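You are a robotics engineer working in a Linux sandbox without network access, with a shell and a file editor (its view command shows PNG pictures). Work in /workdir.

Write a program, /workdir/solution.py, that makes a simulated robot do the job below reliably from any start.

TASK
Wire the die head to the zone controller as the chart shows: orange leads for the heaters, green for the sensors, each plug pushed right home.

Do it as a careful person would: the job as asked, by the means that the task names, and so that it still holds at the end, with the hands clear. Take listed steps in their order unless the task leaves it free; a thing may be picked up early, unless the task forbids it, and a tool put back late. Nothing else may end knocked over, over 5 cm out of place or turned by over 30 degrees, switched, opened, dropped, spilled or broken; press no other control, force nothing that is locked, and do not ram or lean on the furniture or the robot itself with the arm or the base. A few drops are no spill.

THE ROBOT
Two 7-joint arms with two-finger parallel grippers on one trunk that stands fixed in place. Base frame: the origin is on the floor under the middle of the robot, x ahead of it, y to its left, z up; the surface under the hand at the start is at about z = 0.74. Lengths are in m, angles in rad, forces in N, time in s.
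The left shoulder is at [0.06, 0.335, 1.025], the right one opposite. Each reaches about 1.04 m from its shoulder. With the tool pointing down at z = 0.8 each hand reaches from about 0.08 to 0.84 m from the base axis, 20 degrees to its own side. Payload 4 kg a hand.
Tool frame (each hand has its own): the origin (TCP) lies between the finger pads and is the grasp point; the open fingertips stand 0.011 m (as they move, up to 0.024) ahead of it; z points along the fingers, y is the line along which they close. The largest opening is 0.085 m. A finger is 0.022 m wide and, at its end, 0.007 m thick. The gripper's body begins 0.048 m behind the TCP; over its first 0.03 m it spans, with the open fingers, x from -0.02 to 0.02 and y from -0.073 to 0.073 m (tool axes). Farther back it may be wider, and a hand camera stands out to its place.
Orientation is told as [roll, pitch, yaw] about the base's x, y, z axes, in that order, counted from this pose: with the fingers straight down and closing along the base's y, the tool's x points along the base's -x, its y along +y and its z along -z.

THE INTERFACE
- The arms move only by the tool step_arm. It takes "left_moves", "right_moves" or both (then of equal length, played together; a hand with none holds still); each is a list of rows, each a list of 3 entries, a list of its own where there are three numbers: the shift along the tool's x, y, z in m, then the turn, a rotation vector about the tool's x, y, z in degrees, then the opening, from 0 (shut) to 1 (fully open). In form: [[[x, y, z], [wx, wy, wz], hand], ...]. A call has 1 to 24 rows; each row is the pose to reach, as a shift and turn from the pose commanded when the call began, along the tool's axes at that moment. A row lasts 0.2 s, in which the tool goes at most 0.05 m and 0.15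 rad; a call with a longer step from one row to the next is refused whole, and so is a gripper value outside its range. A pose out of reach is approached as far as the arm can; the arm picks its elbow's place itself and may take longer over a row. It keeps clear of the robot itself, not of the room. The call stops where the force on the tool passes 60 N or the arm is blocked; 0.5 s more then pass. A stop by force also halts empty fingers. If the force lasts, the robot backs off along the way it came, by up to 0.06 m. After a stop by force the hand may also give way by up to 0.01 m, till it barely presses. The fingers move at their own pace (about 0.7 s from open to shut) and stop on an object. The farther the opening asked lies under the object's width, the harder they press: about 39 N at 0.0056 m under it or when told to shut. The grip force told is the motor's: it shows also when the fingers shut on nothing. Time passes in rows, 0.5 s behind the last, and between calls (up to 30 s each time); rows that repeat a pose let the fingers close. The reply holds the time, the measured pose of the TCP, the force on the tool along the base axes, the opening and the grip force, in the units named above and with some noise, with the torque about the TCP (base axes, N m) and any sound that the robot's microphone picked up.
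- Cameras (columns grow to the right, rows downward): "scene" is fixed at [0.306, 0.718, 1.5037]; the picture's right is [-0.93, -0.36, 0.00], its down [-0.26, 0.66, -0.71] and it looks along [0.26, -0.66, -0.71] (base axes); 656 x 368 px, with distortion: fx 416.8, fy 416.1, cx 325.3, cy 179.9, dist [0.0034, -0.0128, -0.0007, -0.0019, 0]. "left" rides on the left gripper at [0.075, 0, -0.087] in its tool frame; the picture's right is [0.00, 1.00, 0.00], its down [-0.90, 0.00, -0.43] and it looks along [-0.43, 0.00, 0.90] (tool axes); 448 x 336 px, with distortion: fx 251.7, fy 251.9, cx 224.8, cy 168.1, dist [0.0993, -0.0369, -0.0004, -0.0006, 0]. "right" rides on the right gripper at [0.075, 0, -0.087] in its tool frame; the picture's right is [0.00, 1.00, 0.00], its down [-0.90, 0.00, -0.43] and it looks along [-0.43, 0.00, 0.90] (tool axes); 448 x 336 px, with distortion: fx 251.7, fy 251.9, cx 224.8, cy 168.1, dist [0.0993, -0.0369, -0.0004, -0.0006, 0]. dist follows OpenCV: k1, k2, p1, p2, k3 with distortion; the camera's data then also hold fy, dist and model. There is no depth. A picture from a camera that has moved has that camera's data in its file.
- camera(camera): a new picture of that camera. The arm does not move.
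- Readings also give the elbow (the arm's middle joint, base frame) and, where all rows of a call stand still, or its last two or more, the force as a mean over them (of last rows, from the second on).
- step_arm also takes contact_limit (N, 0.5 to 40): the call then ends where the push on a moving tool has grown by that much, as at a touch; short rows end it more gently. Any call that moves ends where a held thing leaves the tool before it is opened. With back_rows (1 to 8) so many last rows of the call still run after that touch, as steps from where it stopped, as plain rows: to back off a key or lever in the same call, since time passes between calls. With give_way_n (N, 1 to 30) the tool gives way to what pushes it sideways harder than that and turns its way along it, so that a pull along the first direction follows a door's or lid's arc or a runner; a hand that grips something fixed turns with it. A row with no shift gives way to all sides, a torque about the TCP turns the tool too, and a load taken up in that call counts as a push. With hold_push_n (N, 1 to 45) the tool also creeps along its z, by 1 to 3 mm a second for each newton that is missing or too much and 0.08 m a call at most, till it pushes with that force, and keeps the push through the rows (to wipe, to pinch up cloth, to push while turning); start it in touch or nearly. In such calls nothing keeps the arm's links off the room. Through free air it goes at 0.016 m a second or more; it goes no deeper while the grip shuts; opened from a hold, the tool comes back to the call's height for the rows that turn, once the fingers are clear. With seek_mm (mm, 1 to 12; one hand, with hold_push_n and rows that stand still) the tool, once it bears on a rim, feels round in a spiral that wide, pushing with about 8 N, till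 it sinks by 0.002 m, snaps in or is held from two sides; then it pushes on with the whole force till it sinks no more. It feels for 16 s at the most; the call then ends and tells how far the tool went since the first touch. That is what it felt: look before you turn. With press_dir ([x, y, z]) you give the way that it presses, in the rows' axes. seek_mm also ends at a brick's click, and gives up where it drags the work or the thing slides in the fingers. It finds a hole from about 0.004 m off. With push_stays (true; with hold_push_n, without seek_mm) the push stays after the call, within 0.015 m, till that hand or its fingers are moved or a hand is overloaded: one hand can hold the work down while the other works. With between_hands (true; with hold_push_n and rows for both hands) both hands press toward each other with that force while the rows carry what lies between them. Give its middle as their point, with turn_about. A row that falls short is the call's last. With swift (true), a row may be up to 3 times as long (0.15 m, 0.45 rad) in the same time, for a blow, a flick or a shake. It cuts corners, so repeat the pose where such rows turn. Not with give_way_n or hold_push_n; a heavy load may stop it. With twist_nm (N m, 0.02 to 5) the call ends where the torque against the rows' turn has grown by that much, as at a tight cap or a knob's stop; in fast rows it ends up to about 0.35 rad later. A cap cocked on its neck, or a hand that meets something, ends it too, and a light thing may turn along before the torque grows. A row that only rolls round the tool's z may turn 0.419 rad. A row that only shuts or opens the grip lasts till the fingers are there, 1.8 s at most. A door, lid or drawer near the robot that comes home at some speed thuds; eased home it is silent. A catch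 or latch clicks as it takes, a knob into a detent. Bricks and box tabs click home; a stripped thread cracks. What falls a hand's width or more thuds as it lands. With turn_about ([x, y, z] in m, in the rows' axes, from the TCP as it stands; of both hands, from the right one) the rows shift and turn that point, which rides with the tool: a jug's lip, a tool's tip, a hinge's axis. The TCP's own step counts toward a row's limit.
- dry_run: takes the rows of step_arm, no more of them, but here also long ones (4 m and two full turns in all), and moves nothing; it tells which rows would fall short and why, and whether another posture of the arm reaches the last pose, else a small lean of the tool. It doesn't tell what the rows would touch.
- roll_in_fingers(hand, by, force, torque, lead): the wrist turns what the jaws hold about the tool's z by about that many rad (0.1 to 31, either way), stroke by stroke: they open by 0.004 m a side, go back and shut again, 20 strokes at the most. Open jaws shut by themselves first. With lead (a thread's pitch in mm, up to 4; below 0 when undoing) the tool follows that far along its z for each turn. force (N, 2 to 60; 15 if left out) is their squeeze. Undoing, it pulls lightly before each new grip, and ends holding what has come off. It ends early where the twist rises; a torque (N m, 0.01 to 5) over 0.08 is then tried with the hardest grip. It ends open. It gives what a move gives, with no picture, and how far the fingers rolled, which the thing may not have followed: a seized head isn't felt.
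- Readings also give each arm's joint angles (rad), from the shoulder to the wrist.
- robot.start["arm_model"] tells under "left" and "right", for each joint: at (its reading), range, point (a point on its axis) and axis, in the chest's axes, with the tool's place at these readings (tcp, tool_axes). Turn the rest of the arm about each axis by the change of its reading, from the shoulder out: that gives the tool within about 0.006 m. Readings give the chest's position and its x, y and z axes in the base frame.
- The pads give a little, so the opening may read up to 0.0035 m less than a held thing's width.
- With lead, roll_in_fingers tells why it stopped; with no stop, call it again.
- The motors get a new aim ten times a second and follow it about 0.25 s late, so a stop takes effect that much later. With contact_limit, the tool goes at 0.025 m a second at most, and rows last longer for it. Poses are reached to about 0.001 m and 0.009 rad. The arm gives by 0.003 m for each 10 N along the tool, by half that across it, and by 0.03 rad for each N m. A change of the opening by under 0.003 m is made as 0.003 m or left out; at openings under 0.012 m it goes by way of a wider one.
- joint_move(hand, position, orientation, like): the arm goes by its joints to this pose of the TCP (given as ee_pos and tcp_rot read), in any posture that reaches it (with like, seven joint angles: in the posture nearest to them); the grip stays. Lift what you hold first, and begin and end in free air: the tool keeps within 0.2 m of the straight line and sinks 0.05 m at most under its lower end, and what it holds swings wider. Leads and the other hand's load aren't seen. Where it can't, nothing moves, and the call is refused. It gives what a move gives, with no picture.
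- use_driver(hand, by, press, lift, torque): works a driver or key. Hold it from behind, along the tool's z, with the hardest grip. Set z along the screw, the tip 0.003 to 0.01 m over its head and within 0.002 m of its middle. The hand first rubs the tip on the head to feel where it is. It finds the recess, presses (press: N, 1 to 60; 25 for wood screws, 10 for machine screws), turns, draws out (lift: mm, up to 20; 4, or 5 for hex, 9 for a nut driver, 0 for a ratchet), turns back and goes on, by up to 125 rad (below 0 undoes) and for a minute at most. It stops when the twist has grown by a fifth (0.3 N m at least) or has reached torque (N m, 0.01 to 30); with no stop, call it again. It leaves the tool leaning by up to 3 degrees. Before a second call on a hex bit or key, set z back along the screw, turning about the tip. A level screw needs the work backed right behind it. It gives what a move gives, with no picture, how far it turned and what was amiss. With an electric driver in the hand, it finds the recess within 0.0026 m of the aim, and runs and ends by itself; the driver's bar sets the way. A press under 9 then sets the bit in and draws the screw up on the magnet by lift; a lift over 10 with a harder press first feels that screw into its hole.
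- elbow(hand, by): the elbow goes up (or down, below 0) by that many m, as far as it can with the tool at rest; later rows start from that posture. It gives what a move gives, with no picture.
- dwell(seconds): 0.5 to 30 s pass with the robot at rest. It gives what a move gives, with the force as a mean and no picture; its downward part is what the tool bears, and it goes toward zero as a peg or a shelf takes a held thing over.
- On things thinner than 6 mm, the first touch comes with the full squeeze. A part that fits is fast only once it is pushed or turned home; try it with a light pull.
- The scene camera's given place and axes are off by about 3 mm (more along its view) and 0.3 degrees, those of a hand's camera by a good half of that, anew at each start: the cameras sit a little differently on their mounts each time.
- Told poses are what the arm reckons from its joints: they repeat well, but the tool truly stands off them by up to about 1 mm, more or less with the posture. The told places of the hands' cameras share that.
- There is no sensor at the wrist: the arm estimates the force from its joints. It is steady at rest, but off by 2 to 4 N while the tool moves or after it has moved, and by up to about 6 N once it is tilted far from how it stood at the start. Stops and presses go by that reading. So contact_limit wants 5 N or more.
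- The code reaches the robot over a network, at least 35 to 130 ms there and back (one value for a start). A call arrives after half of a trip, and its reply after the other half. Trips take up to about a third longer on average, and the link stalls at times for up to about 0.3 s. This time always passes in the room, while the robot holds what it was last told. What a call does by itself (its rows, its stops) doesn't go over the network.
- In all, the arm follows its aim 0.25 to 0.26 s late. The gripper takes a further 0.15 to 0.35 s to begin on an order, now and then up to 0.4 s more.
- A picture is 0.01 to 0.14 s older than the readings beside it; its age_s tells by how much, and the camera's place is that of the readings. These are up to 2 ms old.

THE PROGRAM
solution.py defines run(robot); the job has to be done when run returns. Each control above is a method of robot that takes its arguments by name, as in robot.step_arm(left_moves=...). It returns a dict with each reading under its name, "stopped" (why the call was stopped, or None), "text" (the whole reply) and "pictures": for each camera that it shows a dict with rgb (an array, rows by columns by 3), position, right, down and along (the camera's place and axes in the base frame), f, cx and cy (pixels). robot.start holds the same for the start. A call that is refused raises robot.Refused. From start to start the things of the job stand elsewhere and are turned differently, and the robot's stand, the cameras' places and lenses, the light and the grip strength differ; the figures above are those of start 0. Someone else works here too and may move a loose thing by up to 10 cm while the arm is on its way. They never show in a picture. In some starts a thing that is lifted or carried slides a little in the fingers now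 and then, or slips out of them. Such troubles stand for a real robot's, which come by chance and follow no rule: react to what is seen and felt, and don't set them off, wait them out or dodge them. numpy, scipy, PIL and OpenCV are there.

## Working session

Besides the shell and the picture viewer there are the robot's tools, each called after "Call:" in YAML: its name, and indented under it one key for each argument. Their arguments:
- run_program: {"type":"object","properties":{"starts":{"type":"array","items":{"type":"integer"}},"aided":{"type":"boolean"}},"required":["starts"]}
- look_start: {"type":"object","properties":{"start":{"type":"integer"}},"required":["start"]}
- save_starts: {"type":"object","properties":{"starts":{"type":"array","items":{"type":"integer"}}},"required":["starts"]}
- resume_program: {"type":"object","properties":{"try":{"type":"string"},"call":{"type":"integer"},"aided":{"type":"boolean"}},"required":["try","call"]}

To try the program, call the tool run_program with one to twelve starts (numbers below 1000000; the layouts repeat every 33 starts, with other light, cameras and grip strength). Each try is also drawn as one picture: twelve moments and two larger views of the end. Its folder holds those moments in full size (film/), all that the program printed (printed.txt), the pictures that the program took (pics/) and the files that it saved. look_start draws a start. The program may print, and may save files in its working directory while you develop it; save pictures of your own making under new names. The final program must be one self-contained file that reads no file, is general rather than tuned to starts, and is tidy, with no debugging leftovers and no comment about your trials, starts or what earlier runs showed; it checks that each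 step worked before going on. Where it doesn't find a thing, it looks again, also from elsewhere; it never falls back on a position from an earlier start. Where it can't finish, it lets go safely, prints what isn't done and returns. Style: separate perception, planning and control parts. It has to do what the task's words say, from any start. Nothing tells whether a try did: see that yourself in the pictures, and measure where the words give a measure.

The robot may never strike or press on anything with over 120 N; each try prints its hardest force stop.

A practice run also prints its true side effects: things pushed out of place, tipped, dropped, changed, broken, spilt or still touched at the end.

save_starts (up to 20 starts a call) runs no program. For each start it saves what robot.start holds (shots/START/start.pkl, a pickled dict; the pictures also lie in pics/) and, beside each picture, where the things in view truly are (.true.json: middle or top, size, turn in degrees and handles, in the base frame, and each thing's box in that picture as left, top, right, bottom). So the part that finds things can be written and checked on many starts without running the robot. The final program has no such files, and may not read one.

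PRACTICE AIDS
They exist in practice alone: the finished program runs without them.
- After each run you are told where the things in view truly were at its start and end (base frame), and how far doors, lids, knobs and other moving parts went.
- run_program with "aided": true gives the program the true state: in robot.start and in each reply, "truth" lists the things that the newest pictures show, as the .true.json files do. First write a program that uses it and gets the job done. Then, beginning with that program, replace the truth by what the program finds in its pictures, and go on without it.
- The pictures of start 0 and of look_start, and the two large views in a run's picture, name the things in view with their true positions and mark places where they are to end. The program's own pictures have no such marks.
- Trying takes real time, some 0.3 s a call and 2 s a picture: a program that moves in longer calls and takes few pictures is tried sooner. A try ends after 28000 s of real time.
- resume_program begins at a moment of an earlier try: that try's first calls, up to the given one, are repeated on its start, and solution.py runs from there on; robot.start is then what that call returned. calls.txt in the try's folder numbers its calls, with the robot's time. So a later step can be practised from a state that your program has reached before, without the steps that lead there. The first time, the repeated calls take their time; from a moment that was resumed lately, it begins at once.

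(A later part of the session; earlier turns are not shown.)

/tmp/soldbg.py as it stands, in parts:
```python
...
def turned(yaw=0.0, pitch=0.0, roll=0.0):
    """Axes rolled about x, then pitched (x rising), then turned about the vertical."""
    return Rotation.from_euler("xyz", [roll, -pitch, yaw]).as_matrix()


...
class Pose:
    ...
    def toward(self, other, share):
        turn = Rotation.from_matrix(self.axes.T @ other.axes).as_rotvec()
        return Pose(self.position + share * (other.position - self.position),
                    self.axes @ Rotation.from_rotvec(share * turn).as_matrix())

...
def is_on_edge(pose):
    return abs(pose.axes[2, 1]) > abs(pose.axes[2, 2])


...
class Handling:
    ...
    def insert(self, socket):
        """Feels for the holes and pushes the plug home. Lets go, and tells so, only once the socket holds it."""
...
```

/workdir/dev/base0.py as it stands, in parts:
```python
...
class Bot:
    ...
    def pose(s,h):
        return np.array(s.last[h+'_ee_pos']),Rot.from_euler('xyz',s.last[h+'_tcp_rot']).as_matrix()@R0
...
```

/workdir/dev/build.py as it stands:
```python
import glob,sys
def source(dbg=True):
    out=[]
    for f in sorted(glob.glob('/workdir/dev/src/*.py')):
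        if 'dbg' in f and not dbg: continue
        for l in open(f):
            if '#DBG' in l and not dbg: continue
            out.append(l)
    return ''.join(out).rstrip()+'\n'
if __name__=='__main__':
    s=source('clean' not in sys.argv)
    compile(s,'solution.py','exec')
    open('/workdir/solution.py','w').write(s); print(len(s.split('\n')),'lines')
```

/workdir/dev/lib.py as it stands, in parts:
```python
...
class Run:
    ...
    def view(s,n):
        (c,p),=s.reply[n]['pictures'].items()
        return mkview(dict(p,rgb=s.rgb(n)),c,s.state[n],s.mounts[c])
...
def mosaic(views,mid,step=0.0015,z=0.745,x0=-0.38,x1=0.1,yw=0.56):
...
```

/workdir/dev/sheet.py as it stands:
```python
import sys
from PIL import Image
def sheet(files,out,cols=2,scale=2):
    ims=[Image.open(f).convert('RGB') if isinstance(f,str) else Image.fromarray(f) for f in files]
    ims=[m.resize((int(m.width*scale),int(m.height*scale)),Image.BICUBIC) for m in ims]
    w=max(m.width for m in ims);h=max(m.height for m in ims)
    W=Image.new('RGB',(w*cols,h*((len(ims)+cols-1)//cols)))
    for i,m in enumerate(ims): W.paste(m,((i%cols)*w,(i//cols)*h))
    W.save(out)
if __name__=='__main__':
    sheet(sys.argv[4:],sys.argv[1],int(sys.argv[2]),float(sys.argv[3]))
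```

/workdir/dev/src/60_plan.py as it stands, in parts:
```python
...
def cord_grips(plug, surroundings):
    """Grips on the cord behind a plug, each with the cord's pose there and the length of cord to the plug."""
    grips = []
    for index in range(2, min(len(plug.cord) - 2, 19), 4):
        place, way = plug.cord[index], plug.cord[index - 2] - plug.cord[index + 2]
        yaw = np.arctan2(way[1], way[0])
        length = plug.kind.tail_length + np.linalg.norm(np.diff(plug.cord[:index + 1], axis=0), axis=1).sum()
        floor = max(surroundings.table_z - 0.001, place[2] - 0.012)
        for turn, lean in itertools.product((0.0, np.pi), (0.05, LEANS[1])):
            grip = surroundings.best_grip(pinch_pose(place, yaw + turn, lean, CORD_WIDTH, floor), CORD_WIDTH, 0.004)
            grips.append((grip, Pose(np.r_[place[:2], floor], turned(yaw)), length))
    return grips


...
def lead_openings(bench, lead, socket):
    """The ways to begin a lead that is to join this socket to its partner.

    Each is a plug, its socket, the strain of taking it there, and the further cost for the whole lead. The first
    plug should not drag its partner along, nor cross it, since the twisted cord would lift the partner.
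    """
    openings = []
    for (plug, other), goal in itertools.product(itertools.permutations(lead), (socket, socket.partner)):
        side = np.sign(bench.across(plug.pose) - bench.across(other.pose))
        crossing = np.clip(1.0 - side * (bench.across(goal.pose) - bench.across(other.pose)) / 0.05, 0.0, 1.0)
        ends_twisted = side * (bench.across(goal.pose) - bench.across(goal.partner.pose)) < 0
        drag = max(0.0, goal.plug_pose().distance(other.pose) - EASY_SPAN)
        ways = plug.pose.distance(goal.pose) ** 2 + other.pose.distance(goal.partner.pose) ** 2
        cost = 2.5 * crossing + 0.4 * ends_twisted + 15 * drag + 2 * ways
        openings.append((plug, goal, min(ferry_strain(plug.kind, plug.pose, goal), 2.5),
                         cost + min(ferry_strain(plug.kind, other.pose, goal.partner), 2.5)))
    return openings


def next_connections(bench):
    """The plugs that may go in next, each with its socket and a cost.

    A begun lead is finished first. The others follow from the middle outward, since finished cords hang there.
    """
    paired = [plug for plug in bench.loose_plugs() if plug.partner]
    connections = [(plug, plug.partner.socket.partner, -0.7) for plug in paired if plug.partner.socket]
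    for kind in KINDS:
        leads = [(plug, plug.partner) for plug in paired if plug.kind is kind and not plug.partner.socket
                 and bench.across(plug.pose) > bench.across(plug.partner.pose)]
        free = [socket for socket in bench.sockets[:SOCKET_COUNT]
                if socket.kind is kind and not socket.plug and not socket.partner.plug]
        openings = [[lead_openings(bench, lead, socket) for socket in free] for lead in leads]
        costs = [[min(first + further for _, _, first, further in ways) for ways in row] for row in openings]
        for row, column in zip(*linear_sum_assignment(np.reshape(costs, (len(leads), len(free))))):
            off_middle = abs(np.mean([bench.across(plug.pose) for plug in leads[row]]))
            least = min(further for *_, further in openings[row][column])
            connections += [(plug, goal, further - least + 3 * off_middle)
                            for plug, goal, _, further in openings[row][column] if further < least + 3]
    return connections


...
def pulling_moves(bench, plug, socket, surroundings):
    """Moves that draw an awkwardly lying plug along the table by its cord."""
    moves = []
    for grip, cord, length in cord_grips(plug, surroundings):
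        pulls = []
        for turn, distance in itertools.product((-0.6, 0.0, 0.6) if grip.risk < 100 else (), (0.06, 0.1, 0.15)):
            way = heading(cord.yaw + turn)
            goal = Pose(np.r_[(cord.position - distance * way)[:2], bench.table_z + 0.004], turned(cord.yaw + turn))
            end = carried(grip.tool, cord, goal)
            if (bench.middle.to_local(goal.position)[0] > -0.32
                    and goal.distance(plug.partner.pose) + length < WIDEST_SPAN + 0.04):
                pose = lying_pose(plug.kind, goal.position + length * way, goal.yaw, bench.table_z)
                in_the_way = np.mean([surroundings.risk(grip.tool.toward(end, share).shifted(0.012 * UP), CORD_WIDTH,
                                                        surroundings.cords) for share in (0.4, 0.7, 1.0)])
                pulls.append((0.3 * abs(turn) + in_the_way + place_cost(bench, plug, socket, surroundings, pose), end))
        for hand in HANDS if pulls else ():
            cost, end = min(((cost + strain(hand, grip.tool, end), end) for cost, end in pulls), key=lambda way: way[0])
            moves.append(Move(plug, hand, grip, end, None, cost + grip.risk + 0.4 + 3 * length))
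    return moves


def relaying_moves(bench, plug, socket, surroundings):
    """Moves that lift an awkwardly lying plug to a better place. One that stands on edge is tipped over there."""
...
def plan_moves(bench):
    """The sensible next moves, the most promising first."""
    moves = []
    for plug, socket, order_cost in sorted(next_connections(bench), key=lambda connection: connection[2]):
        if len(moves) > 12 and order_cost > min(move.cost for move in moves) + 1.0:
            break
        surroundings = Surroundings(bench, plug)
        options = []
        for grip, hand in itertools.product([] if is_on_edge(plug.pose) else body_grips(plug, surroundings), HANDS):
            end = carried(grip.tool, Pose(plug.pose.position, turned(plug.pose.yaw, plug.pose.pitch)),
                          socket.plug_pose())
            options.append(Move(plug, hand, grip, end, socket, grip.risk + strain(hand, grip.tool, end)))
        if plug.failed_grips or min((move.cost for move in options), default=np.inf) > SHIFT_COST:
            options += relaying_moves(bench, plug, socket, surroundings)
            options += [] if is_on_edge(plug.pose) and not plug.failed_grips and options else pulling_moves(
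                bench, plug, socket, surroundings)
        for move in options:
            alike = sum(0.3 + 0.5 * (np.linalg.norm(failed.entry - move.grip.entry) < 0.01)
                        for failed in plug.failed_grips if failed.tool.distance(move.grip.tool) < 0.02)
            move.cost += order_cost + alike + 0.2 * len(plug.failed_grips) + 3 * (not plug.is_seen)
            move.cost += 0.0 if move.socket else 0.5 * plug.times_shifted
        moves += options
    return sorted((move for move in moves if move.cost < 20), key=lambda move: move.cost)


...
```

```bash
cd /workdir && cat dev/src/25_chart.py dev/src/30_plugs.py; cat /tmp/t1.py /tmp/t2.py /tmp/d.sh /tmp/c.py /tmp/mos.py
```

```text
# ----------------------------------------------------------------------------------------------------------------------
# Perception: the chart
# ----------------------------------------------------------------------------------------------------------------------

def panel_labels(view, panel):
    """The word over each pair of sockets, as a grey picture cut to its ink."""
    labels = []
    for index in range(0, SOCKET_COUNT, 2):
        middle = panel.socket(index).toward(panel.socket(index + 1), 0.5)
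        grid = plane_grid(middle.position, -middle.axes[:, 1], -UP,
                          np.arange(-0.04, 0.04, 0.0005), np.arange(-0.055, -0.028, 0.0005))
        grey = view.sample(view.grey, grid).astype(np.float32)
        left, top, width, height = cv2.boundingRect((grey < np.percentile(grey, [5, 80]).mean()).astype(np.uint8))
        labels.append(grey[max(top - 2, 0):top + height + 2, max(left - 2, 0):left + width + 2])
    return labels


def chart_rows(view, controller):
    """For each pair of an orange and a green bar on the chart, grey pictures of what is written at its two ends."""
    board = controller.pose.times(Pose(np.array([0.2, 0.0, 0.23]), turned(pitch=-0.26)))
    grid = plane_grid(board.position, -board.axes[:, 1], -board.axes[:, 2],
                      np.arange(-0.35, 0.35, 0.001), np.arange(-0.25, 0.2, 0.001))
    grey, warmth = view.sample(view.grey, grid).astype(np.float32), view.sample(view.warmth, grid)
    bars = {}
    for kind in KINDS:
        mask = cv2.morphologyEx((colour_share(warmth, kind) > 0.4).astype(np.uint8), cv2.MORPH_OPEN, np.ones((1, 41)))
        bars[kind] = [np.array([left, left + width, top + height / 2])
                      for left, top, width, height, _ in cv2.connectedComponentsWithStats(mask)[2][1:]
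                      if width > 70 and height < 0.15 * width]
    rows = []
    for orange, green in itertools.product(bars[HEATER], bars[SENSOR]):
        left, right, level = (orange + green) / 2
        length = right - left
        if np.abs(orange - green).max() < 0.17 * length:
            rows.append([cv2.getRectSubPix(grey, (int(0.9 * length), int(0.36 * length)), (column, level))
                         for column in (left - 0.42 * length, right + 0.42 * length)])
    return rows


def word_likeness(label, cell):
    """How well a label's word matches what is written in a cell of the chart, at any size; 1 at best."""
    best = 0.0
    for share, stretch in itertools.product(np.arange(0.28, 0.7, 0.015), (0.9, 0.95, 1.0, 1.05, 1.1)):
        height = round(share * cell.shape[0])
        width = round(stretch * share * cell.shape[0] * label.shape[1] / label.shape[0])
        if 4 < width <= cell.shape[1]:
            pattern = cv2.resize(label, (width, height), interpolation=cv2.INTER_AREA)
            best = max(best, cv2.matchTemplate(cell, pattern, cv2.TM_CCOEFF_NORMED).max())
    return best


def read_chart(chart_view, label_views, panels):
    """The chart's rows as (pair of sockets on the left panel, pair on the right one); None if it is not legible."""
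    rows = chart_rows(chart_view, panels[0])
    if len(rows) != SOCKET_COUNT // 2:
        return None
    columns = []
    for view, panel, cells in zip(label_views, panels, zip(*rows)):
        likeness = np.array([[word_likeness(label, cell) for label in panel_labels(view, panel)] for cell in cells])
        matched = {order: likeness[range(len(rows)), order] for order in itertools.permutations(range(len(rows)))}
        best, second = sorted(matched, key=lambda order: -matched[order].sum())[:2]
        debug("chart", best, matched[best], matched[best].sum() - matched[second].sum())  #DBG
        if matched[best].min() < 0.7 or matched[best].sum() - matched[second].sum() < 0.015:
            return None
        columns.append(best)
    return list(zip(*columns))


# ----------------------------------------------------------------------------------------------------------------------
# Perception: plugs
# ----------------------------------------------------------------------------------------------------------------------

@dataclass(eq=False)
class Sighting:
    """A plug as seen in a view. `misfit` is near 0 where the picture shows just its outline."""
    kind: Kind
    pose: Pose
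    misfit: float
    view: View

    def is_at(self, kind, place):
        return kind is self.kind and np.linalg.norm(place - self.pose.position) < 0.016


class PlugPatch:
    """The part of a view round one plug, for comparing with the plug's outline at trial poses."""

    def __init__(self, view, kind, place):
        self.view, self.kind = view, kind
        self.pixel_size = view.pose.to_local(place)[2] / view.focal[0]
        self.stride, pixels = self.pick_pixels(np.round(view.project(place)).astype(int), int(0.034 / self.pixel_size))
        pixels = pixels[np.all((pixels >= 0) & (pixels < view.grey.shape[::-1]), axis=1)]
        self.pixels = pixels[view.clear[pixels[:, 1], pixels[:, 0]] > 0.5]
        at = self.pixels[:, 1], self.pixels[:, 0]
        self.colour = colour_share(view.warmth[at], kind)
        self.uncovered = np.maximum(1.0 - 0.8 * view.tinged[kind.other][at], self.colour)
        self.brightness = np.percentile(np.r_[view.grey[at], 0], 70) + 1.0

    def pick_pixels(self, middle, reach):
        stride = max(1, reach // 22)
        ticks = np.arange(-reach, reach + 1, stride)
        return stride, middle + np.stack(np.meshgrid(ticks, ticks), -1).reshape(-1, 2)

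    def depth_in(self, corners):
        """How many pixels each pixel lies inside the outline of this convex body, and the outline's area."""
        outline = cv2.convexHull(self.view.project(corners).astype(np.float32))[:, 0]
        edges = np.roll(outline, -1, axis=0) - outline
        inward = edges[:, ::-1] * (-1, 1) / (np.linalg.norm(edges, axis=1, keepdims=True) + 1e-9)
        return (self.pixels @ inward.T - np.sum(outline * inward, axis=1)).min(axis=1), cv2.contourArea(outline)

    def weights(self, depth):
        """How much each pixel counts: not far outside the outline, and little where another colour lies over it."""
        return self.uncovered * np.clip(2.0 + depth * self.pixel_size / 0.003, 0.0, 1.0)

    def misses(self, pose):
        """Each pixel's difference from a plug's body at this pose."""
        depth, area = self.depth_in(pose.to_base(plug_body(self.kind)))
        on_body = np.clip(0.7 + depth / (1.0 + self.stride), 0.0, 1.0)
        return self.weights(depth) * (self.colour - on_body) * self.stride / np.sqrt(area + 1.0)

    def share_in_view(self, pose):
        depth, area = self.depth_in(pose.to_base(plug_body(self.kind)))
        return np.clip(0.7 + depth / (1.0 + self.stride), 0.0, 1.0).sum() * self.stride ** 2 / (area + 1.0)

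    def outline_misfit(self, pose):
        return float(np.sum(self.misses(pose) ** 2))

    def tail_misfit(self, pose):
        """From 0 to 1, how little the view shows of a black boot behind the plug and of a cord that leaves it."""
        view, kind = self.view, self.kind
        boot = pose.to_base(np.outer(kind.half_length + np.array([0.003, 0.005, 0.007]), [-1, 0, 0])) + 0.002 * UP
        cord = pose.to_base([-kind.tail_length, 0, 0]) - np.array(
            [np.outer(np.linspace(0.004, 0.022, 7), turned(bend) @ pose.axes[:, 0])
             for bend in np.linspace(-0.4, 0.4, 9)])
        pale = np.clip(2.5 * view.sample(view.grey, boot) / self.brightness - 1.0, 0.0, 1.0)
        bare = 1.0 - colour_share(view.sample(view.warmth, cord), kind)
        return (np.where(view.sees(boot), pale, 0.5).mean() + np.where(view.sees(cord), bare, 0.5).mean(1).min()) / 2

    def misfit(self, pose):
        return self.outline_misfit(pose) + max(0.0, 0.9 - self.share_in_view(pose)) + 0.4 * self.tail_misfit(pose)

    def sighting(self, pose):
        return Sighting(self.kind, pose, self.misfit(pose), self.view)


class HeldPatch(PlugPatch):
    """A strip along a plug between the fingers. The place of the black boot in its outline shows how it is pitched."""

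    def pick_pixels(self, middle, reach):
        half_width = int(0.0065 / self.pixel_size)
        ticks = np.arange(-half_width, half_width + 1), np.arange(-reach, reach + 1)
        return 1, middle + np.stack(np.meshgrid(*ticks), -1).reshape(-1, 2)

    def misses(self, pose):
        depths = [self.depth_in(pose.to_base(part))[0] for part in (plug_body(self.kind), *plug_tail(self.kind))]
        body, boot, cord = [np.clip(edge + depth / 2.5, 0.0, 1.0) for depth, edge in zip(depths, (0.8, 0.1, 0.8))]
        backdrop = self.colour * (self.pixels[:, 1] < self.pixels[:, 1].mean())
        coloured = np.maximum(np.maximum(body, backdrop) * (1.0 - boot), cord)
        return self.weights(np.max(depths, axis=0)) * (self.colour - coloured) * self.pixel_size / 0.018


def nudged(pose, change):
    """The pose after a shift along its x, y and z, a turn about the vertical, a pitch and a roll."""
    return Pose(pose.position + turned(pose.yaw) @ change[:3],
                turned(change[3] + pose.yaw, change[4]) @ turned(-pose.yaw) @ pose.axes @ turned(roll=change[5]))


def fit_plug(patches, guess, stiffness=0.01, x=0.0, y=0.0, z=0.0, yaw=0.0, pitch=0.0, roll=0.0):
    """The pose that fits the patches best. It differs from the guess in the given ways, by about the given amounts."""
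    spreads = np.diag([x, y, z, yaw, pitch, roll])
    spreads = spreads[spreads.any(axis=1)]

    def misses(changes):
        pose = nudged(guess, changes @ spreads)
        return np.concatenate([patch.misses(pose) for patch in patches] + [stiffness * changes])

    def slopes(changes):
        return np.transpose([(misses(changes + step) - misses(changes - step)) / 0.1
                             for step in 0.05 * np.eye(len(spreads))])

    fit = least_squares(misses, np.zeros(len(spreads)), slopes, xtol=1e-2, ftol=1e-2, max_nfev=12)
    return nudged(guess, fit.x @ spreads)


def lying_pose(kind, place, yaw, table_z, on_edge=False):
    height = kind.half_width if on_edge else kind.half_height
    return Pose(np.r_[place[:2], table_z + height], turned(yaw, roll=np.pi / 2 * on_edge))


def is_on_edge(pose):
    return abs(pose.axes[2, 1]) > abs(pose.axes[2, 2])


def fit_on_level(patches, guess):
    return fit_plug(patches, guess, x=0.004, y=0.004, yaw=0.25)


def fit_lying_plug(view, kind, place, table_z):
    """The best fitting plug that lies on the table near this place, whichever way it points."""
    patch = PlugPatch(view, kind, place)
    guesses = [lying_pose(kind, place, yaw, table_z, on_edge)
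               for on_edge in ([False] if kind.is_round else [False, True]) for yaw in np.radians(range(0, 360, 15))]
    guesses.sort(key=lambda guess: patch.outline_misfit(guess) + 0.4 * patch.tail_misfit(guess)
                 + 0.15 * is_on_edge(guess))
    return min((patch.sighting(fit_on_level([patch], guess)) for guess in guesses[:4]),
               key=lambda sighting: sighting.misfit + 0.15 * is_on_edge(sighting.pose))


def colour_blobs(view, kind, height):
    """Places at this height where the view shows a patch of a lead's colour that is thicker than a cord."""
    mask = (colour_share(view.warmth, kind) * view.clear > 0.5).astype(np.uint8)
    thickness = cv2.GaussianBlur(cv2.distanceTransform(mask, cv2.DIST_L2, 5), (0, 0), 1.5)
    rows, columns = np.nonzero((thickness > 1.5) & (thickness == ndimage.maximum_filter(thickness, 5)))
    if not len(rows):
        return []
    rays = view.rays(np.c_[columns, rows].astype(float))
    depths = (height - view.pose.position[2]) / np.minimum(rays[:, 2], -1e-3)
    radii = thickness[rows, columns] * depths / view.focal[0]
    places = []
    for index in np.argsort(-radii):
        place = view.pose.position + depths[index] * rays[index]
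        if (0.0045 < radii[index] < 0.02 and depths[index] < 0.8
                and all(np.linalg.norm(place - other) > 0.014 for other in places)):
            places.append(place)
    return places


def cross_check(sighting, views):
    """The sighting as all views tell it: they show if cords have raised or tilted the plug."""
    kind, flat = sighting.kind, sighting.pose
    views = [view for view in views
             if view.sees(flat.position) and np.linalg.norm(view.pose.position - flat.position) < 0.5]
    if len(views) < 2:
        return sighting

    def patches(pose):
        return [PlugPatch(view, kind, pose.position) for view in views]

    def misfit(pose):
        return np.mean([patch.outline_misfit(pose) + 0.3 * max(0.0, 0.9 - patch.share_in_view(pose))
                        for patch in patches(pose)])

    flat = fit_on_level(patches(flat), flat)
    if misfit(flat) > 0.08:
        ray = sighting.view.pose.position - sighting.pose.position
        raised = min((sighting.pose.shifted(rise * ray / ray[2]) for rise in np.arange(0.0, 0.06, 0.004)), key=misfit)
        raised = fit_plug(patches(raised), raised, 0.03, 0.004, 0.004, 0.004, 0.25, 0.25, 0.3 * (not kind.is_round))
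        sighting.extra = (misfit(flat), misfit(raised), raised, len(views))  #DBG
        is_off_table = raised.position[2] > flat.position[2] + 0.0025
        if is_off_table and misfit(raised) < 0.8 * misfit(flat) - 0.01:
            flat = raised
    best = min((patch.sighting(flat) for patch in patches(flat)), key=lambda seen: seen.misfit)
    best.misfit = (best.misfit + misfit(flat)) / 2
    best.extra = getattr(sighting, "extra", None); best.first = sighting  #DBG
    return best


def distinct(rated):
    """The best rated of each group of (rating, sighting) that show the same plug."""
    found = []
    for _, sighting in sorted(rated, key=lambda entry: entry[0]):
        if not any(other.is_at(sighting.kind, sighting.pose.position) for other in found):
            found.append(sighting)
    return found


def find_loose_plugs(views, table_z, expected, is_wanted):
    """The plugs that lie on the table, or on cords, in these views.

    The expected plugs get the benefit of the doubt where a cord hides them in part.
    """
    rated = []
    for plug, view in itertools.product(expected, views):
        if view.sees(plug.pose.position):
            guess = lying_pose(plug.kind, plug.pose.position, plug.pose.yaw, table_z, is_on_edge(plug.pose))
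            patch = PlugPatch(view, plug.kind, guess.position)
            sighting = patch.sighting(fit_on_level([patch], guess))
            rated.append((sighting.misfit - 0.08, sighting))
    blobs = [(view, kind, place) for view in views for kind in KINDS
             for place in colour_blobs(view, kind, table_z + kind.half_height) if is_wanted(kind, place)]
    for view, kind, place in sorted(blobs, key=lambda blob: np.linalg.norm(blob[2] - blob[0].pose.position)):
        if not any(seen.misfit < 0.12 and seen.is_at(kind, place) for _, seen in rated):
            sighting = fit_lying_plug(view, kind, place, table_z)
            rated.append((sighting.misfit + 0.15 * is_on_edge(sighting.pose), sighting))
    likely = distinct((rating + 0.16 * seen.view.pose.distance(seen.pose), seen) for rating, seen in rated
                      if rating < 0.5)
    checked = [cross_check(sighting, views) for sighting in likely]
    return distinct((sighting.misfit, sighting) for sighting in checked if sighting.misfit < 0.45)


def fit_held_plug(view, kind, held):
    """A plug's pose in the tool's frame, near the expected one; None where the view does not show it well."""
    expected = view.tool.times(held)
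    patch = HeldPatch(view, kind, expected.position)
    poses = [fit_plug([patch], nudged(expected, (0, 0, 0, 0, pitch, 0)), 0.02, x=0.005, y=0.001, pitch=0.2)
             for pitch in (0.0, -0.35, 0.35)]
    pose = min(poses, key=lambda pose: patch.outline_misfit(pose) + 0.06 * pose.angle(expected)
               + 3 * pose.distance(expected))
    debug("held", (expected.to_local(pose.position) * 1000).round(1), "pitch", np.degrees(pose.pitch - expected.pitch).round(1), round(patch.outline_misfit(pose), 2), versus(kind, pose))  #DBG
    if patch.outline_misfit(pose) > 0.12:
        return None
    if pose.angle(expected) < 0.11:
        pose = fit_plug([patch], expected, 0.02, x=0.005, y=0.001)
    return Pose(view.tool.to_local(pose.position) * (1, 0, 1), view.tool.axes.T @ pose.axes)


import sys; sys.path.insert(0,'/workdir/dev')
from lib import *
import time,soldbg
soldbg.DBG['file']='off'
for s in map(int,sys.argv[1:]):
    r=Run('008_start%d'%s)
    b=Bench(r.panels,[(0,1),(1,0),(2,2)])
    V=[r.view(n) for n in r.cams[-6:]]
    for v in V: b.hide_fixtures(v)
    t=time.time(); ok=b.track_plugs(V); t1=time.time(); b.track_cords(V); t2=time.time(); b.pair_plugs()
    out=[];T=0
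    for k in range(16):
        t3=time.time(); M=plan_moves(b); T=max(T,time.time()-t3)
        if not M: break
        m=M[0]; p=m.plug
        out.append('%s%+.2f>%s%s%d(%.1f)'%(p.kind.name[0],b.across(p.pose),b.sockets.index(m.socket) if m.socket else 'CORD'*m.grip.is_on_cord+str(b.middle.to_local(m.end.position)[:2].round(2)),m.hand[0],round(np.degrees(np.arccos(-m.grip.tool.axes[2,2]))),m.cost))
        if m.socket:
            m.socket.plug,p.socket,p.pose=p,m.socket,m.socket.plug_pose()
            pts=b.cords[p.kind]; b.cords[p.kind]=pts[cKDTree(p.cord).query(pts)[0]>0.012]
        else:
            old=p.pose; p.pose=carried(m.end,Pose(np.zeros(3),np.eye(3)),Pose(np.zeros(3),np.eye(3))).times(m.grip.tool.inverse()).times(p.pose); p.pose=lying_pose(p.kind,p.pose.position,p.pose.yaw,b.table_z); p.times_shifted+=1
            pts=b.cords[p.kind]; b.cords[p.kind]=pts[cKDTree(p.cord).query(pts)[0]>0.012]; p.cord=p.pose.to_base(old.to_local(p.cord))
    print(s,ok,len(b.plugs),'t %.1f %.1f %.1f'%(t1-t,t2-t1,T),' '.join(out))
import sys; sys.path.insert(0,'/workdir/dev')
from lib import *
import soldbg
soldbg.DBG['file']='off'
for s,y in ((4,-0.36),(13,0.35),(6,-0.35),(7,0.38)):
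    r=Run('008_start%d'%s)
    b=Bench(r.panels,[(0,1),(1,0),(2,2)])
    V=[r.view(n) for n in r.cams[-6:]]
    for v in V: b.hide_fixtures(v)
    b.track_plugs(V); b.track_cords(V); b.pair_plugs()
    p=min(b.plugs,key=lambda p:abs(b.across(p.pose)-y)); S=Surroundings(b,p)
    print(s,b.middle.position,b.middle.to_local(p.pose.position),round(np.degrees(p.pose.yaw)),b.middle.to_local(p.partner.pose.position),len(p.cord))
    print('  conn',[(round(b.across(q.pose),2),b.sockets.index(k),round(c,2)) for q,k,c in next_connections(b) if q in(p,p.partner)])
    print('  body',[round(g.risk,1) for g in body_grips(p,S)],'cord',[(round(l,2),round(g.risk,1)) for g,c,l in cord_grips(p,S)][::2])
    k=[k for q,k,c in next_connections(b) if q is p][0]
    for m in sorted(pulling_moves(b,p,k,S),key=lambda m:m.cost)[:3]: print('   ',m.hand,b.middle.to_local(m.grip.tool.position),b.middle.to_local(m.end.position),round(m.grip.risk,2),round(m.cost,2))
#!/bin/bash
# condensed log
grep -v "posture\|pair\|chart\|calib" /workdir/runs/$1/dbg.txt | sed -e 's/; the commanded pose is now the measured one//' -e 's/stopped in row [0-9]* ([a-z]* hand): //' -e 's/it sank and bears again, or is held from two sides/sank/' -e 's/np.float[0-9]*//g' -e 's/truth-est//' -e 's/ \+/ /g' -e 's/^\[[0-9]* \(#[0-9]*\)\]/\1/' -e 's/\(\.[0-9]\)[0-9][0-9][0-9]\([] ]\)/\1\2/g'
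import sys; sys.path.insert(0,'/workdir/dev')
from lib import *
r=Run(sys.argv[1]); A=list(map(int,sys.argv[2:]))
for a,b in zip(A[::2],A[1::2]):
  print('--')
  for n,name,kw,e in r.log:
    if a<=n<=b:
        if name!='step_arm': print(n,name); continue
        h='left' if 'left_moves' in kw else 'right'; m=kw[h+'_moves']
        p=r.state[n-1]; t0=tool_of(p,h); want=t0.times(Pose(np.array(m[-1][0]),Rotation.from_rotvec(m[-1][1],degrees=True).as_matrix())); t1=tool_of(e,h)
        print(n,'%.1f'%e['t'],h[0],len(m),{k:v for k,v in kw.items() if 'moves' not in k and k!='press_dir'},np.round(t1.position,4),'err',np.round((t1.position-want.position)*1000,1),'%.3f'%t1.angle(want),'F',e[h+'_force'],'w',e[h+'_width'],e.get('heard') or '',(e['stopped'] or '')[:50], e[h+'_joint angles'] if t1.angle(want)>0.02 else '')
import sys; sys.path.insert(0,'/workdir/dev')
from lib import *
R=Run(sys.argv[1]); mid=R.panels[0].pose.toward(R.panels[1].pose,.5).position
S=R.tagged('survey'); want=list(map(int,sys.argv[2].split(','))) if len(sys.argv)>2 else [n for n,d in S]
step=float(sys.argv[3]) if len(sys.argv)>3 else 0.0018
ims=[]; yw=0.54; x1=0.1
def px(p): p=np.atleast_2d(p); return np.c_[(yw-(p[:,1]-mid[1]))/step,(x1-(p[:,0]-mid[0]))/step]
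for w in want:
    n,d=min(S,key=lambda s:abs(s[0]-w))
    cams=[c for c in R.cams if c<=n][-d[0]:]
    im=mosaic([R.view(c) for c in cams[:6]],mid,step,x0=-0.35,x1=x1,yw=yw)
    ov=np.full_like(im,40)
    for k,pts in enumerate(d[2]):
        o=np.argsort(pts[:,2]); q=px(pts[o]).astype(int); ok=(q[:,0]>=0)&(q[:,0]<im.shape[1]-1)&(q[:,1]>=0)&(q[:,1]<im.shape[0]-1)
        col=cv2.applyColorMap((np.clip((pts[o,2]-0.74)/0.08,0,1)*225+30).astype(np.uint8)[:,None],cv2.COLORMAP_TURBO)[:,0,::-1] if len(pts) else np.zeros((0,3))
        for dx in(0,1):
            for dy in (0,1): ov[q[ok,1]+dy,q[ok,0]+dx]=col[ok]
    for i,(kind,pose,sock,cord,seen,partner) in enumerate(d[1]):
        h=cv2.convexHull(px(pose.to_base(np.r_[plug_body(kind),[[0.026,0,0]]])).astype(np.int32))
        cv2.polylines(ov,[h],True,(255,0,0) if not seen and sock is None else (255,150,0) if kind is HEATER else (0,255,0),1)
        cv2.putText(ov,str(i),tuple(px(pose.position)[0].astype(int)+(6,-6)),0,.4,(255,255,255))
        if sock is None and cord is not None: cv2.polylines(ov,[px(cord).astype(np.int32)],False,(255,255,255),1)
    cv2.putText(im,str(n),(3,14),0,.5,(255,255,0)); ims.append(np.hstack([im,ov]))
Image.fromarray(np.vstack(ims)).save('/workdir/v/a.png')
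```

```bash
cd /workdir && python3 dev/build.py && python3 /tmp/t2.py && cat > /tmp/m4.py <<'E'
import sys; sys.path.insert(0,'/workdir/dev')
from lib import *
ims=[]
for s in (4,13):
    r=Run('008_start%d'%s)
    mid=r.panels[0].pose.toward(r.panels[1].pose,.5).position
    ims.append(mosaic([r.view(c) for c in r.cams[-6:]],mid,0.001,x0=-0.36,x1=0.12,yw=0.54))
Image.fromarray(np.vstack(ims)).save('/workdir/v/a.png')
E
python3 /tmp/m4.py
```

```text
1707 lines
4 [0.6143 0.1015 0.7905] [ 0.0799 -0.36   -0.0433] -35 [ 0.0338 -0.433  -0.0433] 31
  conn [(np.float64(-0.36), 5, np.float64(1.48)), (np.float64(-0.36), 11, np.float64(1.19)), (np.float64(-0.43), 5, np.float64(3.62)), (np.float64(-0.43), 11, np.float64(3.21))]
  body [np.float64(200.0), np.float64(200.2), np.float64(200.3)] cord [(np.float64(0.04), np.float64(201.0)), (np.float64(0.04), np.float64(201.0)), (np.float64(0.07), np.float64(201.0)), (np.float64(0.07), np.float64(201.0)), (np.float64(0.11), np.float64(201.0)), (np.float64(0.11), np.float64(201.0)), (np.float64(0.14), np.float64(201.0)), (np.float64(0.14), np.float64(201.0)), (np.float64(0.17), np.float64(0.0)), (np.float64(0.17), np.float64(200.0))]
    left [-0.0509 -0.2977 -0.0235] [-0.1867 -0.234  -0.0185] 0.0 2.87
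    right [-0.0717 -0.2849 -0.0253] [-0.2014 -0.2095 -0.0203] 0.0 2.89
    left [-0.0717 -0.2849 -0.0253] [-0.2214 -0.2964 -0.0203] 0.0 2.97
13 [0.6663 0.0514 0.7919] [ 0.0658  0.3457 -0.0413] 18 [ 0.0383  0.428  -0.0413] 43
  conn [(np.float64(0.43), 2, np.float64(3.19)), (np.float64(0.43), 6, np.float64(3.64)), (np.float64(0.35), 2, np.float64(1.16)), (np.float64(0.35), 6, np.float64(1.47))]
  body [np.float64(200.0), np.float64(201.0), np.float64(200.4)] cord [(np.float64(0.04), np.float64(201.0)), (np.float64(0.04), np.float64(201.0)), (np.float64(0.07), np.float64(201.0)), (np.float64(0.07), np.float64(201.0)), (np.float64(0.1), np.float64(201.0)), (np.float64(0.1), np.float64(201.0)), (np.float64(0.14), np.float64(0.0)), (np.float64(0.14), np.float64(201.0)), (np.float64(0.17), np.float64(0.1)), (np.float64(0.17), np.float64(0.1))]
    left [-0.0652  0.3046 -0.0253] [-0.2066  0.2547 -0.0203] 0.0 4.14
    left [-0.0939  0.2901 -0.0253] [-0.2434  0.3044 -0.0203] 0.08 5.2
    left [-0.0419  0.3102 -0.0235] [-0.14    0.1945 -0.0185] 1.0 6.55
6 [ 0.5645 -0.0479  0.7905] [ 0.0573 -0.35   -0.0433] -1 [ 0.0574 -0.437  -0.0433] 38
  conn [(np.float64(-0.35), 5, np.float64(1.87)), (np.float64(-0.35), 11, np.float64(1.18)), (np.float64(-0.44), 5, np.float64(3.9)), (np.float64(-0.44), 11, np.float64(3.16))]
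  body [np.float64(200.0), np.float64(200.2), np.float64(200.8)] cord [(np.float64(0.04), np.float64(200.0)), (np.float64(0.04), np.float64(200.0)), (np.float64(0.07), np.float64(201.0)), (np.float64(0.07), np.float64(201.0)), (np.float64(0.1), np.float64(0.1)), (np.float64(0.1), np.float64(101.0)), (np.float64(0.14), np.float64(0.0)), (np.float64(0.14), np.float64(0.0)), (np.float64(0.17), np.float64(0.0)), (np.float64(0.17), np.float64(0.0))]
    right [-0.0481 -0.3512 -0.0253] [-0.1283 -0.4113 -0.0203] 0.12 2.48
    right [-0.0801 -0.3539 -0.0253] [-0.1646 -0.4079 -0.0203] 0.0 2.89
    right [-0.112  -0.3479 -0.0253] [-0.2431 -0.4211 -0.0203] 0.0 3.65
7 [0.6634 0.0496 0.789 ] [ 0.0072  0.3815 -0.0413] 19 [-0.0225  0.4627 -0.0413] 47
  conn [(np.float64(0.46), 2, np.float64(3.29)), (np.float64(0.46), 6, np.float64(3.82)), (np.float64(0.38), 2, np.float64(1.27)), (np.float64(0.38), 6, np.float64(2.05))]
  body [np.float64(200.0), np.float64(200.0), np.float64(200.0)] cord [(np.float64(0.04), np.float64(201.0)), (np.float64(0.04), np.float64(201.0)), (np.float64(0.07), np.float64(0.0)), (np.float64(0.07), np.float64(0.0)), (np.float64(0.1), np.float64(0.0)), (np.float64(0.1), np.float64(0.0)), (np.float64(0.14), np.float64(0.0)), (np.float64(0.14), np.float64(0.0)), (np.float64(0.17), np.float64(0.1)), (np.float64(0.17), np.float64(0.2))]
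    left [-0.0614  0.356  -0.0253] [-0.1168  0.3329 -0.0203] 0.0 1.94
    left [-0.0916  0.3452 -0.0253] [-0.1497  0.3303 -0.0203] 0.0 2.0
    left [-0.1225  0.3367 -0.0253] [-0.1783  0.3146 -0.0203] 0.0 2.83
```

View /workdir/v/a.png

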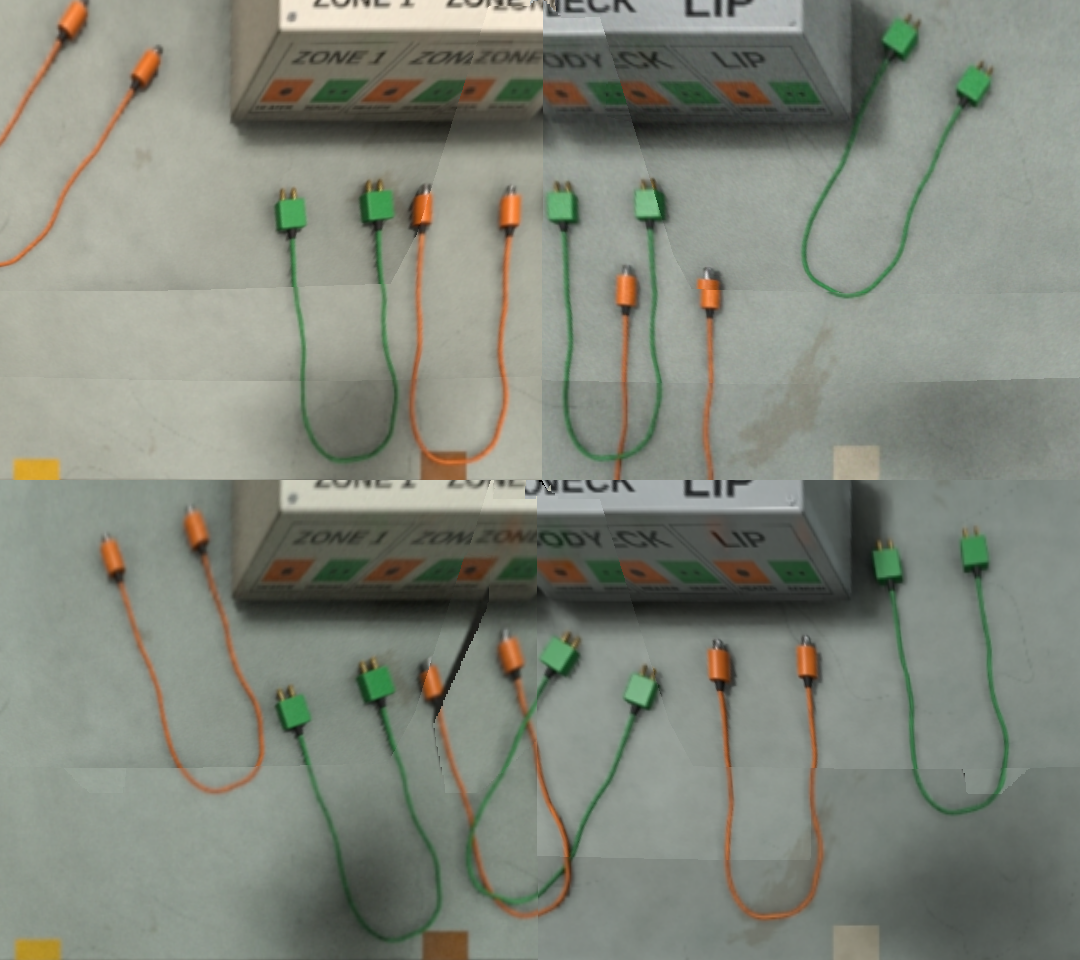

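```bash
cd /workdir && python3 - <<'E'
import re
p='dev/src/60_plan.py'; s=open(p).read()
s=s.replace("cost = 2.5 * crossing + 0.4","cost = 4.5 * crossing + 0.4")
s=s.replace("for plug, goal, _, further in openings[row][column] if further < least + 3]","for plug, goal, _, further in openings[row][column]]")
s=s.replace("for index in range(2, min(len(plug.cord) - 2, 19), 4):","for index in range(2, min(len(plug.cord) - 2, 24), 3):")
s=s.replace('''    for grip, cord, length in cord_grips(plug, surroundings):
        pulls = []
        for turn, distance in itertools.product((-0.6, 0.0, 0.6) if grip.risk < 100 else (), (0.06, 0.1, 0.15)):
''','''    for grip, cord, length in cord_grips(plug, surroundings)[:10]:
        pulls = []
        for turn, distance in itertools.product((-0.6, -0.3, 0.0, 0.3, 0.6), (0.07, 0.11, 0.15, 0.2)):
''')
s=s.replace('''    """Grips on the cord behind a plug, each with the cord's pose there and the length of cord to the plug."""''','''    """Grips on the cord behind a plug, the best first, each with the cord's pose and its length from the plug."""''')
s=s.replace('''            grips.append((grip, Pose(np.r_[place[:2], floor], turned(yaw)), length))
    return grips
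''','''            if grip.risk < 100:
                grips.append((grip, Pose(np.r_[place[:2], floor], turned(yaw)), length))
    return sorted(grips, key=lambda entry: entry[0].risk + 3 * entry[2])
''')
s=s.replace('''            options += relaying_moves(bench, plug, socket, surroundings)
            options += [] if is_on_edge(plug.pose) and not plug.failed_grips and options else pulling_moves(
                bench, plug, socket, surroundings)
''','''            options += relaying_moves(bench, plug, socket, surroundings)
            if plug.failed_grips or not options or not is_on_edge(plug.pose):
                options += pulling_moves(bench, plug, socket, surroundings)
''')
open(p,'w').write(s)
E
python3 dev/build.py && python3 /tmp/t2.py | grep -v "body\|conn" && python3 /tmp/t1.py 2 3 4 5 6 7 8 9 13 14 18 19
```

```text
1708 lines
4 [0.6143 0.1015 0.7905] [ 0.0799 -0.36   -0.0433] -35 [ 0.0338 -0.433  -0.0433] 31
    right [-0.0648 -0.2888 -0.0253] [-0.1933 -0.2115 -0.0203] 0.0 2.62
    left [-0.0648 -0.2888 -0.0253] [-0.1933 -0.2115 -0.0203] 0.0 2.73
    left [-0.0509 -0.2977 -0.0235] [-0.1867 -0.234  -0.0185] 0.0 2.87
13 [0.6663 0.0514 0.7919] [ 0.0658  0.3457 -0.0413] 18 [ 0.0383  0.428  -0.0413] 43
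    left [-0.0652  0.3046 -0.0253] [-0.2066  0.2547 -0.0203] 0.0 4.14
    left [-0.087   0.2943 -0.0253] [-0.2364  0.3092 -0.0203] 0.08 4.34
    left [-0.05    0.3093 -0.0235] [-0.152   0.3547 -0.0185] 0.2 5.61
6 [ 0.5645 -0.0479  0.7905] [ 0.0573 -0.35   -0.0433] -1 [ 0.0574 -0.437  -0.0433] 38
    right [-0.0321 -0.351  -0.0253] [-0.137  -0.3843 -0.0203] 0.18 2.44
    right [-0.0561 -0.3519 -0.0253] [-0.158  -0.3934 -0.0203] 0.06 2.47
    right [-0.0801 -0.3539 -0.0253] [-0.173  -0.4132 -0.0203] 0.0 2.93
7 [0.6634 0.0496 0.789 ] [ 0.0072  0.3815 -0.0413] 19 [-0.0225  0.4627 -0.0413] 47
    left [-0.0539  0.3589 -0.0253] [-0.1187  0.3324 -0.0203] 0.0 1.96
    left [-0.0762  0.3498 -0.0253] [-0.142   0.3259 -0.0203] 0.0 2.04
    left [-0.0996  0.3441 -0.0253] [-0.1673  0.3263 -0.0203] 0.0 2.44
2 True 12 t 1.3 0.9 1.1 h+0.13>0l12(0.7) h+0.04>8r12(-0.1) s-0.11>7r12(0.8) s-0.03>3l12(0.2) s+0.26>1l12(1.2) s+0.18>9r12(-0.1) h-0.26>10r12(1.3) h-0.17>4r12(-0.0) s-0.33>5r12(1.6) s-0.40>11r12(-0.2) h+0.37>2l12(1.7) h+0.45>6l12(-0.1)
3 True 12 t 1.4 0.8 1.0 s-0.02>1l12(0.7) s-0.10>9r12(-0.3) h+0.03>8r12(0.7) h+0.11>0l12(0.3) s+0.16>7r12(1.2) s+0.24>3l12(-0.2) h-0.23>10r12(1.5) h-0.15>4l12(0.1) s-0.33>5r12(1.6) s-0.41>11r12(-0.2) h+0.35>2l22(1.9) h+0.44>6l12(-0.2)
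4 True 12 t 1.2 0.8 5.1 s-0.02>1l12(0.8) s-0.11>9r12(-0.2) h+0.12>0l12(1.0) h+0.03>8r12(0.1) s+0.17>7r12(1.3) s+0.25>3l12(0.1) h-0.17>10l12(1.4) h-0.09>4l12(0.9) h+0.39>2l12(1.8) h+0.47>6l12(-0.2) s-0.36>CORD[-0.21 -0.3 ]r3(4.2) s-0.28>11r12(1.6) s-0.43>5r12(-0.1)
5 True 12 t 1.5 0.8 2.5 h+0.03>8r12(0.7) h+0.12>0l12(-0.2) s-0.09>7r12(1.1) s-0.01>3l12(0.6) s+0.25>1l12(1.1) s+0.16>9r12(-0.1) h-0.15>4l12(1.6) h-0.23>10r12(0.8) h+0.36>2l12(1.7) h+0.43>6l12(0.1) s-0.30>5r12(1.8) s-0.38>11r12(0.2)
6 True 12 t 1.0 0.8 12.9 h+0.11>0r12(0.8) h+0.02>8l12(-0.2) s-0.03>7l12(0.9) s+0.06>3l12(0.9) s+0.24>1r12(1.2) s+0.16>9r12(1.0) h-0.23>10r12(1.8) h-0.15>4l12(-0.2) h+0.35>CORD[-0.14  0.35]l3(3.7) h+0.35>2r33(1.9) h+0.43>6l12(-0.2) s-0.35>CORD[-0.14 -0.38]r3(4.1) s-0.36>11r12(2.2) s-0.44>5r12(-0.3)
7 True 12 t 1.3 0.9 4.4 s-0.04>3l12(0.8) s-0.12>7l29(0.5) h+0.03>8r12(1.0) h+0.12>0l12(0.1) s+0.24>1l12(1.3) s+0.16>9r12(-0.1) h-0.19>4l12(1.4) h-0.28>10r12(0.0) s-0.33>11r12(1.6) s-0.42>5r12(-0.1) h+0.38>CORD[-0.12  0.33]l3(3.2) h+0.35>2l12(1.7) h+0.46>6l12(-0.2)
8 True 12 t 1.2 0.8 4.1 h+0.04>8r12(0.7) h+0.12>0l12(-0.3) s+0.26>1r12(1.2) s+0.17>9r12(-0.2) s-0.09>7l12(1.4) s-0.00>3l12(0.5) h-0.15>4l12(1.6) h-0.24>10r12(0.4) s-0.32>11r12(1.9) s-0.40>5r12(0.1) h+0.36>CORD[-0.12  0.34]l3(3.3) h+0.35>2l12(1.8) h+0.45>6l12(-0.2)
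9 True 12 t 1.1 0.8 6.8 s+0.06>3l12(0.6) s-0.02>7r12(0.8) h+0.12>8r12(1.2) h+0.21>0l12(0.1) s+0.25>1l12(1.1) s+0.16>9r12(-0.1) h-0.17>4l12(1.3) h-0.25>10r12(0.0) s-0.33>11r12(1.6) s-0.41>5r12(-0.1) h+0.36>2l33(2.1) h+0.44>6l12(-0.1)
13 True 12 t 1.3 0.8 8.1 s-0.02>1l12(0.7) s-0.10>9r12(-0.2) h+0.03>8r12(0.8) h+0.11>0l12(-0.2) h-0.18>4l12(1.2) h-0.27>10r12(-0.2) s+0.17>7l12(1.3) s+0.25>3l12(0.9) s-0.35>CORD[-0.1  -0.39]r3(3.3) s-0.36>11r12(1.7) s-0.43>5r12(-0.1) h+0.35>CORD[-0.24  0.31]l3(5.5) h+0.27>2l12(1.9) h+0.43>6l12(-0.2)
14 True 12 t 1.6 0.8 9.0 s-0.10>9r12(0.7) s-0.01>1l12(0.2) h+0.04>8r12(0.8) h+0.12>0l12(-0.0) h-0.26>10r12(1.3) h-0.17>4r12(-0.1) s+0.17>7l12(1.3) s+0.26>3l12(-0.2) s-0.21>5l12(1.6) s-0.29>11r12(1.9) h+0.35>CORD[-0.12  0.34]l3(3.1) h+0.34>2l12(1.6) h+0.43>6l12(-0.1)
18 True 12 t 1.3 0.9 3.4 s-0.10>9r12(0.7) s-0.01>1l12(-0.1) h+0.04>8r12(0.8) h+0.13>0l12(-0.2) h-0.18>4l12(1.2) h-0.27>10r12(1.4) s+0.17>7l12(1.6) s+0.25>3l12(-0.2) s-0.31>5r22(1.7) s-0.37>11r12(-0.2) h+0.37>2l12(1.7) h+0.46>6l12(-0.2)
19 True 12 t 1.6 0.9 3.5 h+0.07>0l12(0.5) h-0.02>8r12(-0.2) s+0.08>3l12(1.1) s-0.01>7r12(0.8) s+0.26>1l12(1.2) s+0.18>9r12(-0.2) h-0.19>4r12(1.4) h-0.26>10r12(-0.2) h+0.38>2l12(1.7) h+0.46>6l12(-0.1) s-0.33>11r12(1.9) s-0.42>5r12(-0.1)
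```

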